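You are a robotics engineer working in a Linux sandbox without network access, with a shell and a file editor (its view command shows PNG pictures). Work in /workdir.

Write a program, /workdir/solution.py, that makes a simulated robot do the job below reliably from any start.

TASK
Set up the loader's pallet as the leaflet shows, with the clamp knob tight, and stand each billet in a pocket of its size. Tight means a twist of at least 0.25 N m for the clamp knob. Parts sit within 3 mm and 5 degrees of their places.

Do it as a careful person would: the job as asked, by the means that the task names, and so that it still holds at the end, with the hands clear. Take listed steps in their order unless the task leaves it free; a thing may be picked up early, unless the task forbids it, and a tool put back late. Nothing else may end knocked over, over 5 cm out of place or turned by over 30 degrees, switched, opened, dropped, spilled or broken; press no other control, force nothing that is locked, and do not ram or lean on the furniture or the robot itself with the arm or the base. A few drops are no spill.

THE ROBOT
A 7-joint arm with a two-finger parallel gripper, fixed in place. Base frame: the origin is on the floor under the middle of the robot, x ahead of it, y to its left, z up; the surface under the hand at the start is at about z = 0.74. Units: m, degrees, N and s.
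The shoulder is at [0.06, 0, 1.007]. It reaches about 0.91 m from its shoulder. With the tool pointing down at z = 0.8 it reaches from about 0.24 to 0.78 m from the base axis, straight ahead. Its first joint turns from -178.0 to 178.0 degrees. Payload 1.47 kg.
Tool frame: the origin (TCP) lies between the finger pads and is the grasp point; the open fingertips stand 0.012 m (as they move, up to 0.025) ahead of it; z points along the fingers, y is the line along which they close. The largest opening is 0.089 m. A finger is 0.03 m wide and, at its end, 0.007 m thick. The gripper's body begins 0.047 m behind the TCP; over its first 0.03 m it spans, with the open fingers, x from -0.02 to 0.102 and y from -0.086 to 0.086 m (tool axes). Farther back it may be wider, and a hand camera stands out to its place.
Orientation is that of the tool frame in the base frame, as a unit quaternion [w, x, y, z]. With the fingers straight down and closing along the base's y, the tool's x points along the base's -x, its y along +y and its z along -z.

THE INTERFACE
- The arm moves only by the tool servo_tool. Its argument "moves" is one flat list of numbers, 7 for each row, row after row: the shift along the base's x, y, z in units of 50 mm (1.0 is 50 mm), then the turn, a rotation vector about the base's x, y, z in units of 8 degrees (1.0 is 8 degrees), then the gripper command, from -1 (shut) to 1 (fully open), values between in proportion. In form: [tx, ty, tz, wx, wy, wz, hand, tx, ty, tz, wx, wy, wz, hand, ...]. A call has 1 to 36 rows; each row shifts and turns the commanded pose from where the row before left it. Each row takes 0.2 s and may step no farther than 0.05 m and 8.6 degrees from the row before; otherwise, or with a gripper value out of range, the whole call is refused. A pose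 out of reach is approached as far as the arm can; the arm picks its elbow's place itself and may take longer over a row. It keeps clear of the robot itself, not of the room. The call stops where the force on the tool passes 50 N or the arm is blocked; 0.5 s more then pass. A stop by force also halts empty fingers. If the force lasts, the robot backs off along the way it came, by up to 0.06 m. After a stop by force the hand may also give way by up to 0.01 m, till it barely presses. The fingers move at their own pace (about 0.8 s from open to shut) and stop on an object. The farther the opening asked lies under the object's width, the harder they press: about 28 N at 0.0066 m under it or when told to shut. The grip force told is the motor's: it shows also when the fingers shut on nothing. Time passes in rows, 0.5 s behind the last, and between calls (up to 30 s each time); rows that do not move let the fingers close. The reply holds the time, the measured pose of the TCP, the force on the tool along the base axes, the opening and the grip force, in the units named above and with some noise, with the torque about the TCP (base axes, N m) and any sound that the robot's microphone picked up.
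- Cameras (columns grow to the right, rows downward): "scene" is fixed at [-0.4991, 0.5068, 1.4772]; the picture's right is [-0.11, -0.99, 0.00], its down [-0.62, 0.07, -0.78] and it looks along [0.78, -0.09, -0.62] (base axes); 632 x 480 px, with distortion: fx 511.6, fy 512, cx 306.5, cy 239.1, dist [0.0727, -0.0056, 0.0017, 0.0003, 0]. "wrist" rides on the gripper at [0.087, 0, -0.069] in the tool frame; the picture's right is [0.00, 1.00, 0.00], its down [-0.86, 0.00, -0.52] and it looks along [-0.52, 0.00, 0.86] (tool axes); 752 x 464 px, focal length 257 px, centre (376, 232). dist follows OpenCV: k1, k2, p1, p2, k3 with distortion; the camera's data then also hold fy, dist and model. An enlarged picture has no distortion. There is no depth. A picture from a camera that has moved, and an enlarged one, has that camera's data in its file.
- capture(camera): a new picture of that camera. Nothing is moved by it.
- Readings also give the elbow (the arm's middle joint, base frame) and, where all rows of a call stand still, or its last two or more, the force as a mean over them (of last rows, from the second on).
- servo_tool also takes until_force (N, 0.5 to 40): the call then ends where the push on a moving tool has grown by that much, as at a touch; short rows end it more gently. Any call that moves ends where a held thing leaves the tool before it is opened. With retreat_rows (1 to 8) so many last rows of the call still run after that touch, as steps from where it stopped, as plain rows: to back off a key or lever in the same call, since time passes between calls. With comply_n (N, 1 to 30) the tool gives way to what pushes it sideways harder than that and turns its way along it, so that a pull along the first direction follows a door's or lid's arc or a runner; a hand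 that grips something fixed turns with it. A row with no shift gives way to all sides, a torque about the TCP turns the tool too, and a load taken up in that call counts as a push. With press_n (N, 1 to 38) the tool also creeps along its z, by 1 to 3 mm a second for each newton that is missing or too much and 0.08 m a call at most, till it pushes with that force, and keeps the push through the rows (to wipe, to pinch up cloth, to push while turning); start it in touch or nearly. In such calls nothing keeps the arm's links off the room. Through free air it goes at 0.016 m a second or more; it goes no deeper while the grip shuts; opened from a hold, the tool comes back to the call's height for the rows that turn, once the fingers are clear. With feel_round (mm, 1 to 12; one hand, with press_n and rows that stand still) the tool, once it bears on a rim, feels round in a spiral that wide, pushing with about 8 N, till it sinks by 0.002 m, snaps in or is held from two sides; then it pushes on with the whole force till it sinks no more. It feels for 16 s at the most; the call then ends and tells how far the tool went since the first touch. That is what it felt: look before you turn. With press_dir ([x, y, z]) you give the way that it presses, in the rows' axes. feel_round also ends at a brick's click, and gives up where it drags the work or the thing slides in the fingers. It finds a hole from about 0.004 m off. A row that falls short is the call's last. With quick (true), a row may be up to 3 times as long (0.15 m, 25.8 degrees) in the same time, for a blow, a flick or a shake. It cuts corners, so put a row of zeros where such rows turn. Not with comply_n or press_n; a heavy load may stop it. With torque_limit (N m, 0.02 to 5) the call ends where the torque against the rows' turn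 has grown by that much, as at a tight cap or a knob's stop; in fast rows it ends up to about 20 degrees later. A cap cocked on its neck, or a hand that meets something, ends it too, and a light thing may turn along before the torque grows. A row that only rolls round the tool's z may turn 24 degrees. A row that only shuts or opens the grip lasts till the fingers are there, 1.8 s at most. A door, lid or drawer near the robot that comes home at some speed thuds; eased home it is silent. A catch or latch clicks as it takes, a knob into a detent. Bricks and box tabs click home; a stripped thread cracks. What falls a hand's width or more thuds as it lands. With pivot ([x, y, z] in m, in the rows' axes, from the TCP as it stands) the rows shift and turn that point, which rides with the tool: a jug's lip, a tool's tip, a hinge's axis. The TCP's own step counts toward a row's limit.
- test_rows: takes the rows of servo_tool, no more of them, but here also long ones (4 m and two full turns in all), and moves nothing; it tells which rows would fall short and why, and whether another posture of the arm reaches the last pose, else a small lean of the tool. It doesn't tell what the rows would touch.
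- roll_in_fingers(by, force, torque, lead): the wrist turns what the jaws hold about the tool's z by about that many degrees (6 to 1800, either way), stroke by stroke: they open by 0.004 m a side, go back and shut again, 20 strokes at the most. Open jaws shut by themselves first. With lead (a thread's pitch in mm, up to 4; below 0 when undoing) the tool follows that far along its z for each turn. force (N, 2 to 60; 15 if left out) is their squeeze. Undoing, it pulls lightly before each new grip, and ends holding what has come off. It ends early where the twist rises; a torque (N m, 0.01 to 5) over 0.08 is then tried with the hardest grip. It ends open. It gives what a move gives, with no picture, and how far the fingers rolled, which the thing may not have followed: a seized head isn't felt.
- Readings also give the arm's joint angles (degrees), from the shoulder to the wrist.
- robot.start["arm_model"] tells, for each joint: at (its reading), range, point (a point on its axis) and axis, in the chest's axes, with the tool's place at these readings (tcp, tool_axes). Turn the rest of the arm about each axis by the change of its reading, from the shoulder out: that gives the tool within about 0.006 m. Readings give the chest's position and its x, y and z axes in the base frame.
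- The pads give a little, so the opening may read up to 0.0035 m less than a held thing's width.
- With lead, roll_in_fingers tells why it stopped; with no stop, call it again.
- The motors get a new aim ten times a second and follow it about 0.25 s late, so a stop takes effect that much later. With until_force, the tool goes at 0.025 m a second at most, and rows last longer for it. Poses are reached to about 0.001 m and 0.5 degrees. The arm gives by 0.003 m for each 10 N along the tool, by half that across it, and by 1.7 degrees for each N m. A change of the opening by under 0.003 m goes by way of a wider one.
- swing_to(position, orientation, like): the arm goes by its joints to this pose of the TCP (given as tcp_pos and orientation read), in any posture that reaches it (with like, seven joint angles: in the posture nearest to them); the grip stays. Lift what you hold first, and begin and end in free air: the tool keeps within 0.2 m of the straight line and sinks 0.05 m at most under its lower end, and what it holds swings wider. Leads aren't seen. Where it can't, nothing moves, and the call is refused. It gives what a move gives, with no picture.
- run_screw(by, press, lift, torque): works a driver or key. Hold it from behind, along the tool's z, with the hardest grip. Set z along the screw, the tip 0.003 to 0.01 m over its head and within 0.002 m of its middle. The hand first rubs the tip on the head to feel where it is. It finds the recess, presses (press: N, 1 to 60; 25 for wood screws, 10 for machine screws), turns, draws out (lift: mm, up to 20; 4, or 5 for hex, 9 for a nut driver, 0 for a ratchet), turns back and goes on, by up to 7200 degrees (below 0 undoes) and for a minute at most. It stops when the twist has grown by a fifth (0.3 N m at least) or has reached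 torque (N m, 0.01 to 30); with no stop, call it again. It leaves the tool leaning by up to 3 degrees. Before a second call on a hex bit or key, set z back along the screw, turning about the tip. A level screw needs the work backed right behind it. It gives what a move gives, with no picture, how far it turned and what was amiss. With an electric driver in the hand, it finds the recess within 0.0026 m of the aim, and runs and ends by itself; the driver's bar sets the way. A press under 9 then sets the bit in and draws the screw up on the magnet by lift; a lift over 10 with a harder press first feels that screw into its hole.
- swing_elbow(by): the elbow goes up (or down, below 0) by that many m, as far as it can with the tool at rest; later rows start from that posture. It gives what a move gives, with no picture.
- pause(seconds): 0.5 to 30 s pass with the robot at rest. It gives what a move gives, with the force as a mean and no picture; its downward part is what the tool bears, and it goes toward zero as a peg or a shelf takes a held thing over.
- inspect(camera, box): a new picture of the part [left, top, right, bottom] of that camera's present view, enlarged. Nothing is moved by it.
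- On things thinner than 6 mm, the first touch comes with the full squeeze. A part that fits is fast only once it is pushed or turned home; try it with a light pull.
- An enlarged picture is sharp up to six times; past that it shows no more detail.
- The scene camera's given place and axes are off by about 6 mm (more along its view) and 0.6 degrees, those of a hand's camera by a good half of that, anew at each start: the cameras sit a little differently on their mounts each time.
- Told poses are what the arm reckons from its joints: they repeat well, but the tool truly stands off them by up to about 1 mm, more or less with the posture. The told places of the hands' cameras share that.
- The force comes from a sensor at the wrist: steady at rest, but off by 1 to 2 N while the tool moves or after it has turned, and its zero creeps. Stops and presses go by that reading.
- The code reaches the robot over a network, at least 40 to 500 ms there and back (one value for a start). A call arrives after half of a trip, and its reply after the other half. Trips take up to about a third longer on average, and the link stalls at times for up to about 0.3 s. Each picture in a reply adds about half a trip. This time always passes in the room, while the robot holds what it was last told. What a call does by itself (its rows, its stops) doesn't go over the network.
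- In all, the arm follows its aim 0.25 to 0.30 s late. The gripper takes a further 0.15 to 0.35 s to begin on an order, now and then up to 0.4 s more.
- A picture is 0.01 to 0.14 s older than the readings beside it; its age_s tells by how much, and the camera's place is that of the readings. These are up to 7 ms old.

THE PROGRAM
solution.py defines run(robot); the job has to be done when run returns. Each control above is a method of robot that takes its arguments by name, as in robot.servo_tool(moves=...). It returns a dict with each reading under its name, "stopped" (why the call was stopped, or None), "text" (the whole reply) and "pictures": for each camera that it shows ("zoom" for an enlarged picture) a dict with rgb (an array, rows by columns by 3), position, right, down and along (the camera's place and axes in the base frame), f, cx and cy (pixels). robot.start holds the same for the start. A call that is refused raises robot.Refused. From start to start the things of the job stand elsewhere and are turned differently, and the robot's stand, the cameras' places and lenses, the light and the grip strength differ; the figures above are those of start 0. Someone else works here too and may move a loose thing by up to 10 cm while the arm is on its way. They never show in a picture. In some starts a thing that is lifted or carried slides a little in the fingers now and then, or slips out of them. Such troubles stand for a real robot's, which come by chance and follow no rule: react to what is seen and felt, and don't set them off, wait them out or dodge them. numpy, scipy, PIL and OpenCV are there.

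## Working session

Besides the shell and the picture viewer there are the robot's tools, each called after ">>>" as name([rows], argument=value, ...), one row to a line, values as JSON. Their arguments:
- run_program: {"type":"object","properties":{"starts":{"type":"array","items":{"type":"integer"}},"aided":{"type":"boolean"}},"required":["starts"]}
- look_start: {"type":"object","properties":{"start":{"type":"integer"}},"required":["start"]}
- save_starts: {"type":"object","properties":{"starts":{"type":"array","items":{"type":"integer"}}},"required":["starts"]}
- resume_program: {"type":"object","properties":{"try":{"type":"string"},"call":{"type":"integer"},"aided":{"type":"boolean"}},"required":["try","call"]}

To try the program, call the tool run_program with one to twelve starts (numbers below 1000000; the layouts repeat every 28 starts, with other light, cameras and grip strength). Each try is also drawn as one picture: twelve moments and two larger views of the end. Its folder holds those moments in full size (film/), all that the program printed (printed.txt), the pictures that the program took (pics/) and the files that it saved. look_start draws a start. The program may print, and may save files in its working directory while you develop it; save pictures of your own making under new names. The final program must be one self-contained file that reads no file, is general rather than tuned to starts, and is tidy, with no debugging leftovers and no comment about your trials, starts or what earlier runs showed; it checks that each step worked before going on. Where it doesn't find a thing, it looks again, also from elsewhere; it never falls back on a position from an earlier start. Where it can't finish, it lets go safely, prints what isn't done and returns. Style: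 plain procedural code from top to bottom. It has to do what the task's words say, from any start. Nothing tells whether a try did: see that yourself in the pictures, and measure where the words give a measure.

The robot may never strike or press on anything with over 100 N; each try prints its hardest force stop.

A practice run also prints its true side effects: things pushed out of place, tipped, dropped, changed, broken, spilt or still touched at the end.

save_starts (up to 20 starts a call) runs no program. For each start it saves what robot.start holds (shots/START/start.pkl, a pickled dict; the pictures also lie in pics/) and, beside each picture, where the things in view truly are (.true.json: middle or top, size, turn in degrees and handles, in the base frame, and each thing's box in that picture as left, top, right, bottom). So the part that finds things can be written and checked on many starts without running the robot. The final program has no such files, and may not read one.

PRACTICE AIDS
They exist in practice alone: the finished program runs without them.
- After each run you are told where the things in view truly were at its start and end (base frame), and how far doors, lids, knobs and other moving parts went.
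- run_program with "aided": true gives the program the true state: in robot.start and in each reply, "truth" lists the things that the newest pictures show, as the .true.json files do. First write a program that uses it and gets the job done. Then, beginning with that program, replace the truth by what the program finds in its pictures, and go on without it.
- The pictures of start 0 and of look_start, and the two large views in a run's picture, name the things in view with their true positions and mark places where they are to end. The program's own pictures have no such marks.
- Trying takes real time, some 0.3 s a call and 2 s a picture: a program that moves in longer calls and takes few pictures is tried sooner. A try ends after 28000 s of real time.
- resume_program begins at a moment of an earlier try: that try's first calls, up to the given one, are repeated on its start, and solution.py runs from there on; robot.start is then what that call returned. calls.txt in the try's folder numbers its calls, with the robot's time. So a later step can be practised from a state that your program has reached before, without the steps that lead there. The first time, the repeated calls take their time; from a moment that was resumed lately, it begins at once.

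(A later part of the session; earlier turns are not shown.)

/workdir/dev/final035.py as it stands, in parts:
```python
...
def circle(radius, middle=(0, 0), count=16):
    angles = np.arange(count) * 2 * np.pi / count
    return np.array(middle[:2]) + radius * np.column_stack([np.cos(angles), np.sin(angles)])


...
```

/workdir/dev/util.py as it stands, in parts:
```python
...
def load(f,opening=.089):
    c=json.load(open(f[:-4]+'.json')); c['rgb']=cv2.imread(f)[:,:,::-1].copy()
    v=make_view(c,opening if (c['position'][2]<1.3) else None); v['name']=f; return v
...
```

View /workdir/view/a.jpg

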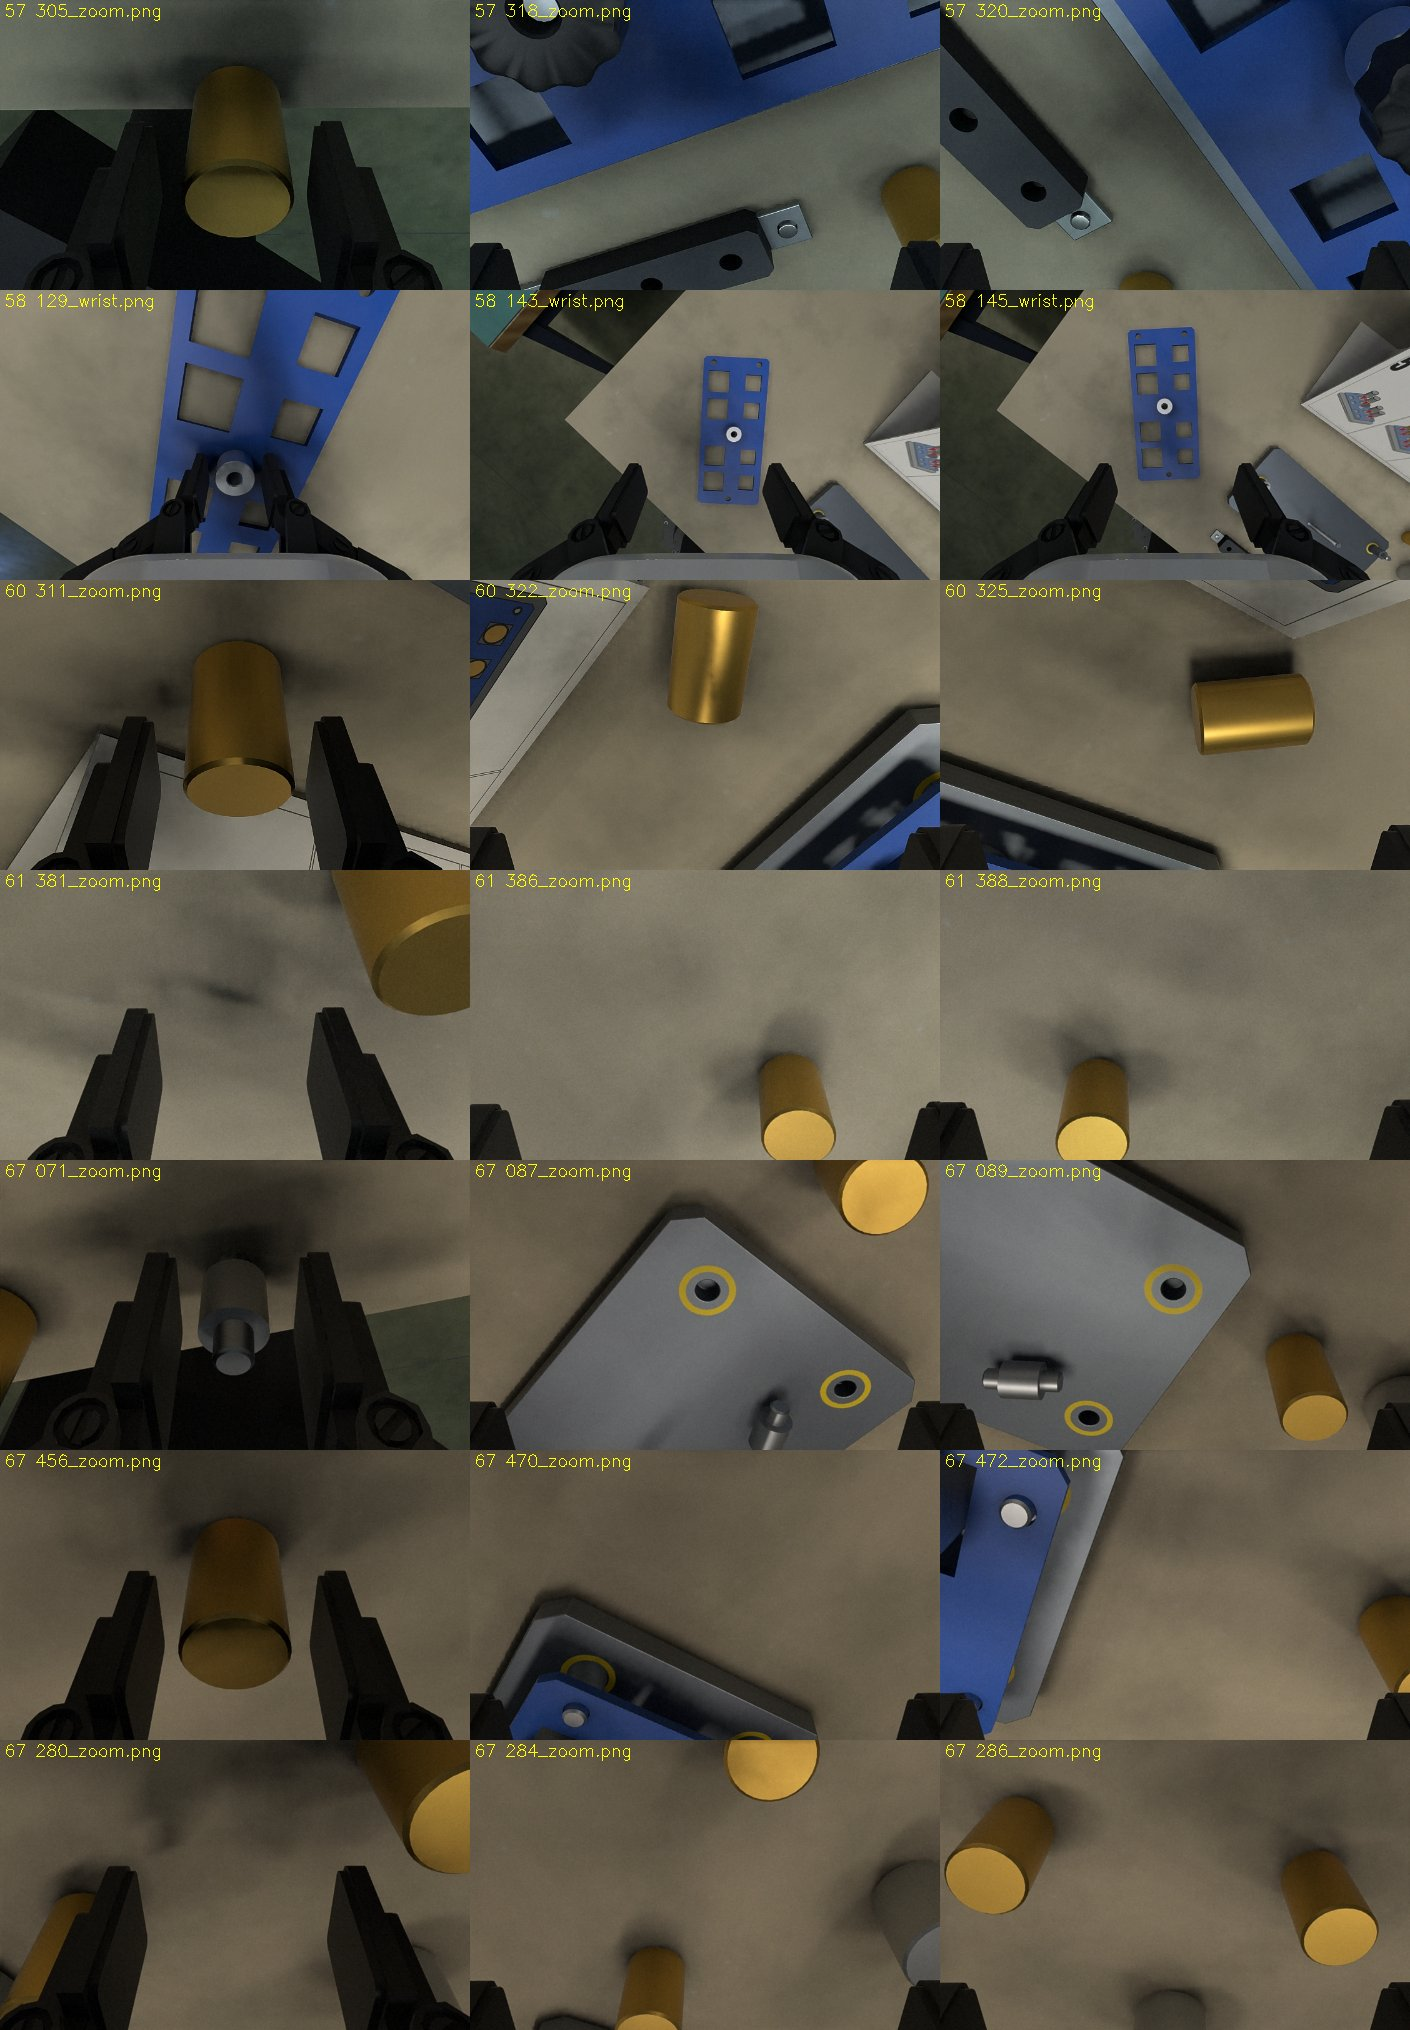

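View /workdir/view/b.jpg

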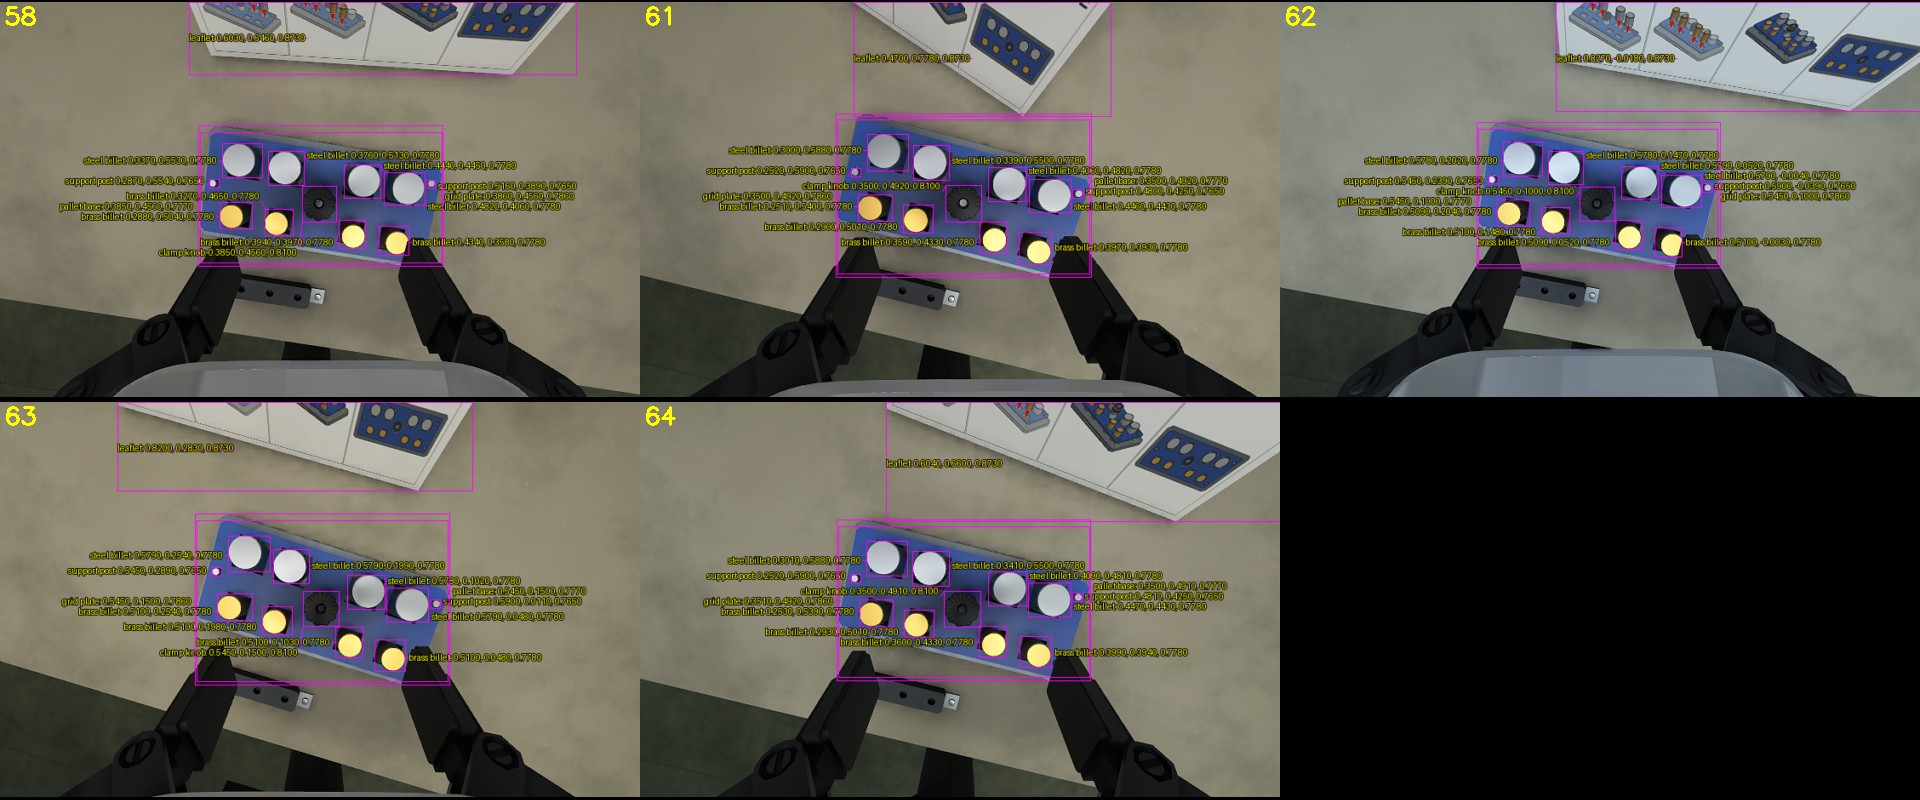

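```bash
cd /workdir; python - <<'EOF'
import sys,cv2,json,numpy as np,glob
B={58:(.385,.456,-45),61:(.35,.492,-45),62:(.545,.1,-90),63:(.545,.15,-90),64:(.35,.491,-45)}
ims=[]
for s,(x,y,a) in B.items():
    a=np.radians(a); p=np.array([x+.139*np.cos(a)+.045*np.sin(a),y+.139*np.sin(a)-.045*np.cos(a),.781])
    fs=sorted(glob.glob(f'runs/035_start{s}/pics/*.png')); best=None
    for f in fs[-22:]:
        c=json.load(open(f[:-4]+'.json')); d=p-c['position']; z=d@c['along']
        if z<0.03: continue
        u,v=c['cx']+c['f']*(d@c['right'])/z,c['cy']+c['f']*(d@c['down'])/z
        if 30<u<722 and 30<v<330 and (best is None or c['f']/z>best[0]): best=(c['f']/z,f,u,v)
    if best is None: print(s,'none'); continue
    im=cv2.imread(best[1]); cv2.circle(im,(int(best[2]),int(best[3])),int(best[0]*.014),(0,0,255),2); cv2.putText(im,f'{s} {best[1][-14:]}',(4,22),0,0.7,(0,255,255),2); ims.append(cv2.resize(im,(500,308)))
while len(ims)<6: ims.append(0*ims[0])
cv2.imwrite('view/a.jpg',np.vstack([np.hstack(ims[:3]),np.hstack(ims[3:])]))
EOF
cat > solution.py <<'EOF'
def run(robot):
    def knob():
        r = robot.capture(camera="wrist")
        return [t for t in r["truth"] if "knob" in str(t)]
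    print(knob())
    for torque in (0.26, 0.3):
        r = robot.roll_in_fingers(by=30, force=15, torque=torque, lead=1.25)
        print(torque, r["stopped"], r.get("fingers rolled"), r["moment"])
        print(knob())
EOF
```

```text
(no output)
```

>>> resume_program(try="035_start62", call=162, aided=true)

```text
start 62: the program ran to its end; ended at 463 s after 5 calls; force stops 0; side effects: none; picture: runs/036_start62/film.png
truly, at the start (base frame, m): support post middle [0.564, 0.316, 0.758], turned 91.0 degrees; support post middle [0.367, 0.279, 0.758], turned 62.0 degrees; support post middle [0.358, -0.174, 0.758], turned -82.0 degrees; grid plate middle [0.554, 0.442, 0.752], turned 8.0 degrees; steel billet middle [0.515, -0.198, 0.762], turned -122.0 degrees; steel billet middle [0.341, -0.062, 0.762], turned 165.0 degrees; steel billet middle [0.517, -0.371, 0.762], turned -37.0 degrees; steel billet middle [0.438, -0.183, 0.762], turned -100.0 degrees; brass billet middle [0.421, -0.107, 0.762], turned 156.0 degrees; brass billet middle [0.393, -0.239, 0.762], turned 94.0 degrees; brass billet middle [0.668, -0.03, 0.762], turned 37.0 degrees; brass billet middle [0.646, -0.262, 0.762], turned -86.0 degrees; clamp knob middle [0.363, 0.008, 0.751], turned -12.0 degrees
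truly, at the end (base frame, m): support post middle [0.545, 0.239, 0.765], turned 89.0 degrees; grid plate middle [0.545, 0.1, 0.786], turned -90.0 degrees; steel billet middle [0.515, -0.198, 0.762], turned -122.0 degrees; steel billet middle [0.341, -0.062, 0.762], turned 165.0 degrees; steel billet middle [0.517, -0.371, 0.762], turned -37.0 degrees; steel billet middle [0.438, -0.183, 0.762], turned -100.0 degrees; brass billet middle [0.421, -0.107, 0.762], turned 156.0 degrees; brass billet middle [0.393, -0.239, 0.762], turned 94.0 degrees; brass billet middle [0.668, -0.03, 0.762], turned 37.0 degrees; brass billet middle [0.646, -0.262, 0.762], turned -86.0 degrees; clamp knob middle [0.545, 0.1, 0.81], turned -45.0 degrees; pallet base middle [0.545, 0.1, 0.777], turned -90.0 degrees; leaflet middle [0.827, -0.018, 0.873], turned -88.0 degrees
[{'name': 'clamp knob', 'centre': [0.545, 0.1, 0.81], 'size': [0.04, 0.04, 0.022], 'yaw': -45.0, 'tilt': 0, 'foot_top_z': [0.799, 0.821]}]
0.26 the twist at the wrist rose to the torque asked for 1.0 [-0.05, 0.01, 0.01]
[{'name': 'clamp knob', 'centre': [0.545, 0.1, 0.81], 'size': [0.04, 0.04, 0.022], 'yaw': -45.0, 'tilt': 0, 'foot_top_z': [0.799, 0.821]}]
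0.3 the twist at the wrist rose to the torque asked for 1.0 [-0.01, 0.0, 0.01]
[{'name': 'clamp knob', 'centre': [0.545, 0.1, 0.81], 'size': [0.04, 0.04, 0.022], 'yaw': -45.0, 'tilt': 0, 'foot_top_z': [0.799, 0.821]}]
```

```bash
cd /workdir; cp dev/final035.py solution.py; cmp solution.py runs/035_start62/solution.py && echo "restored: identical to the tested file"
```

```text
restored: identical to the tested file
```

View /workdir/view/a.jpg

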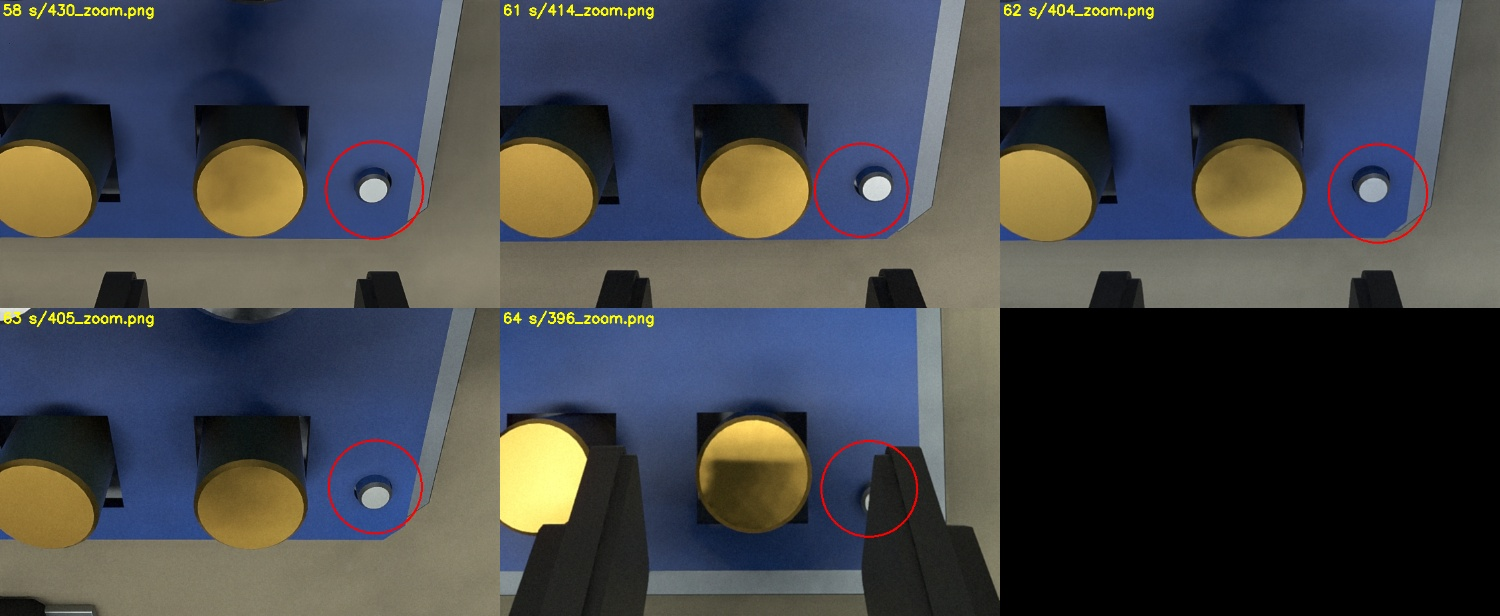

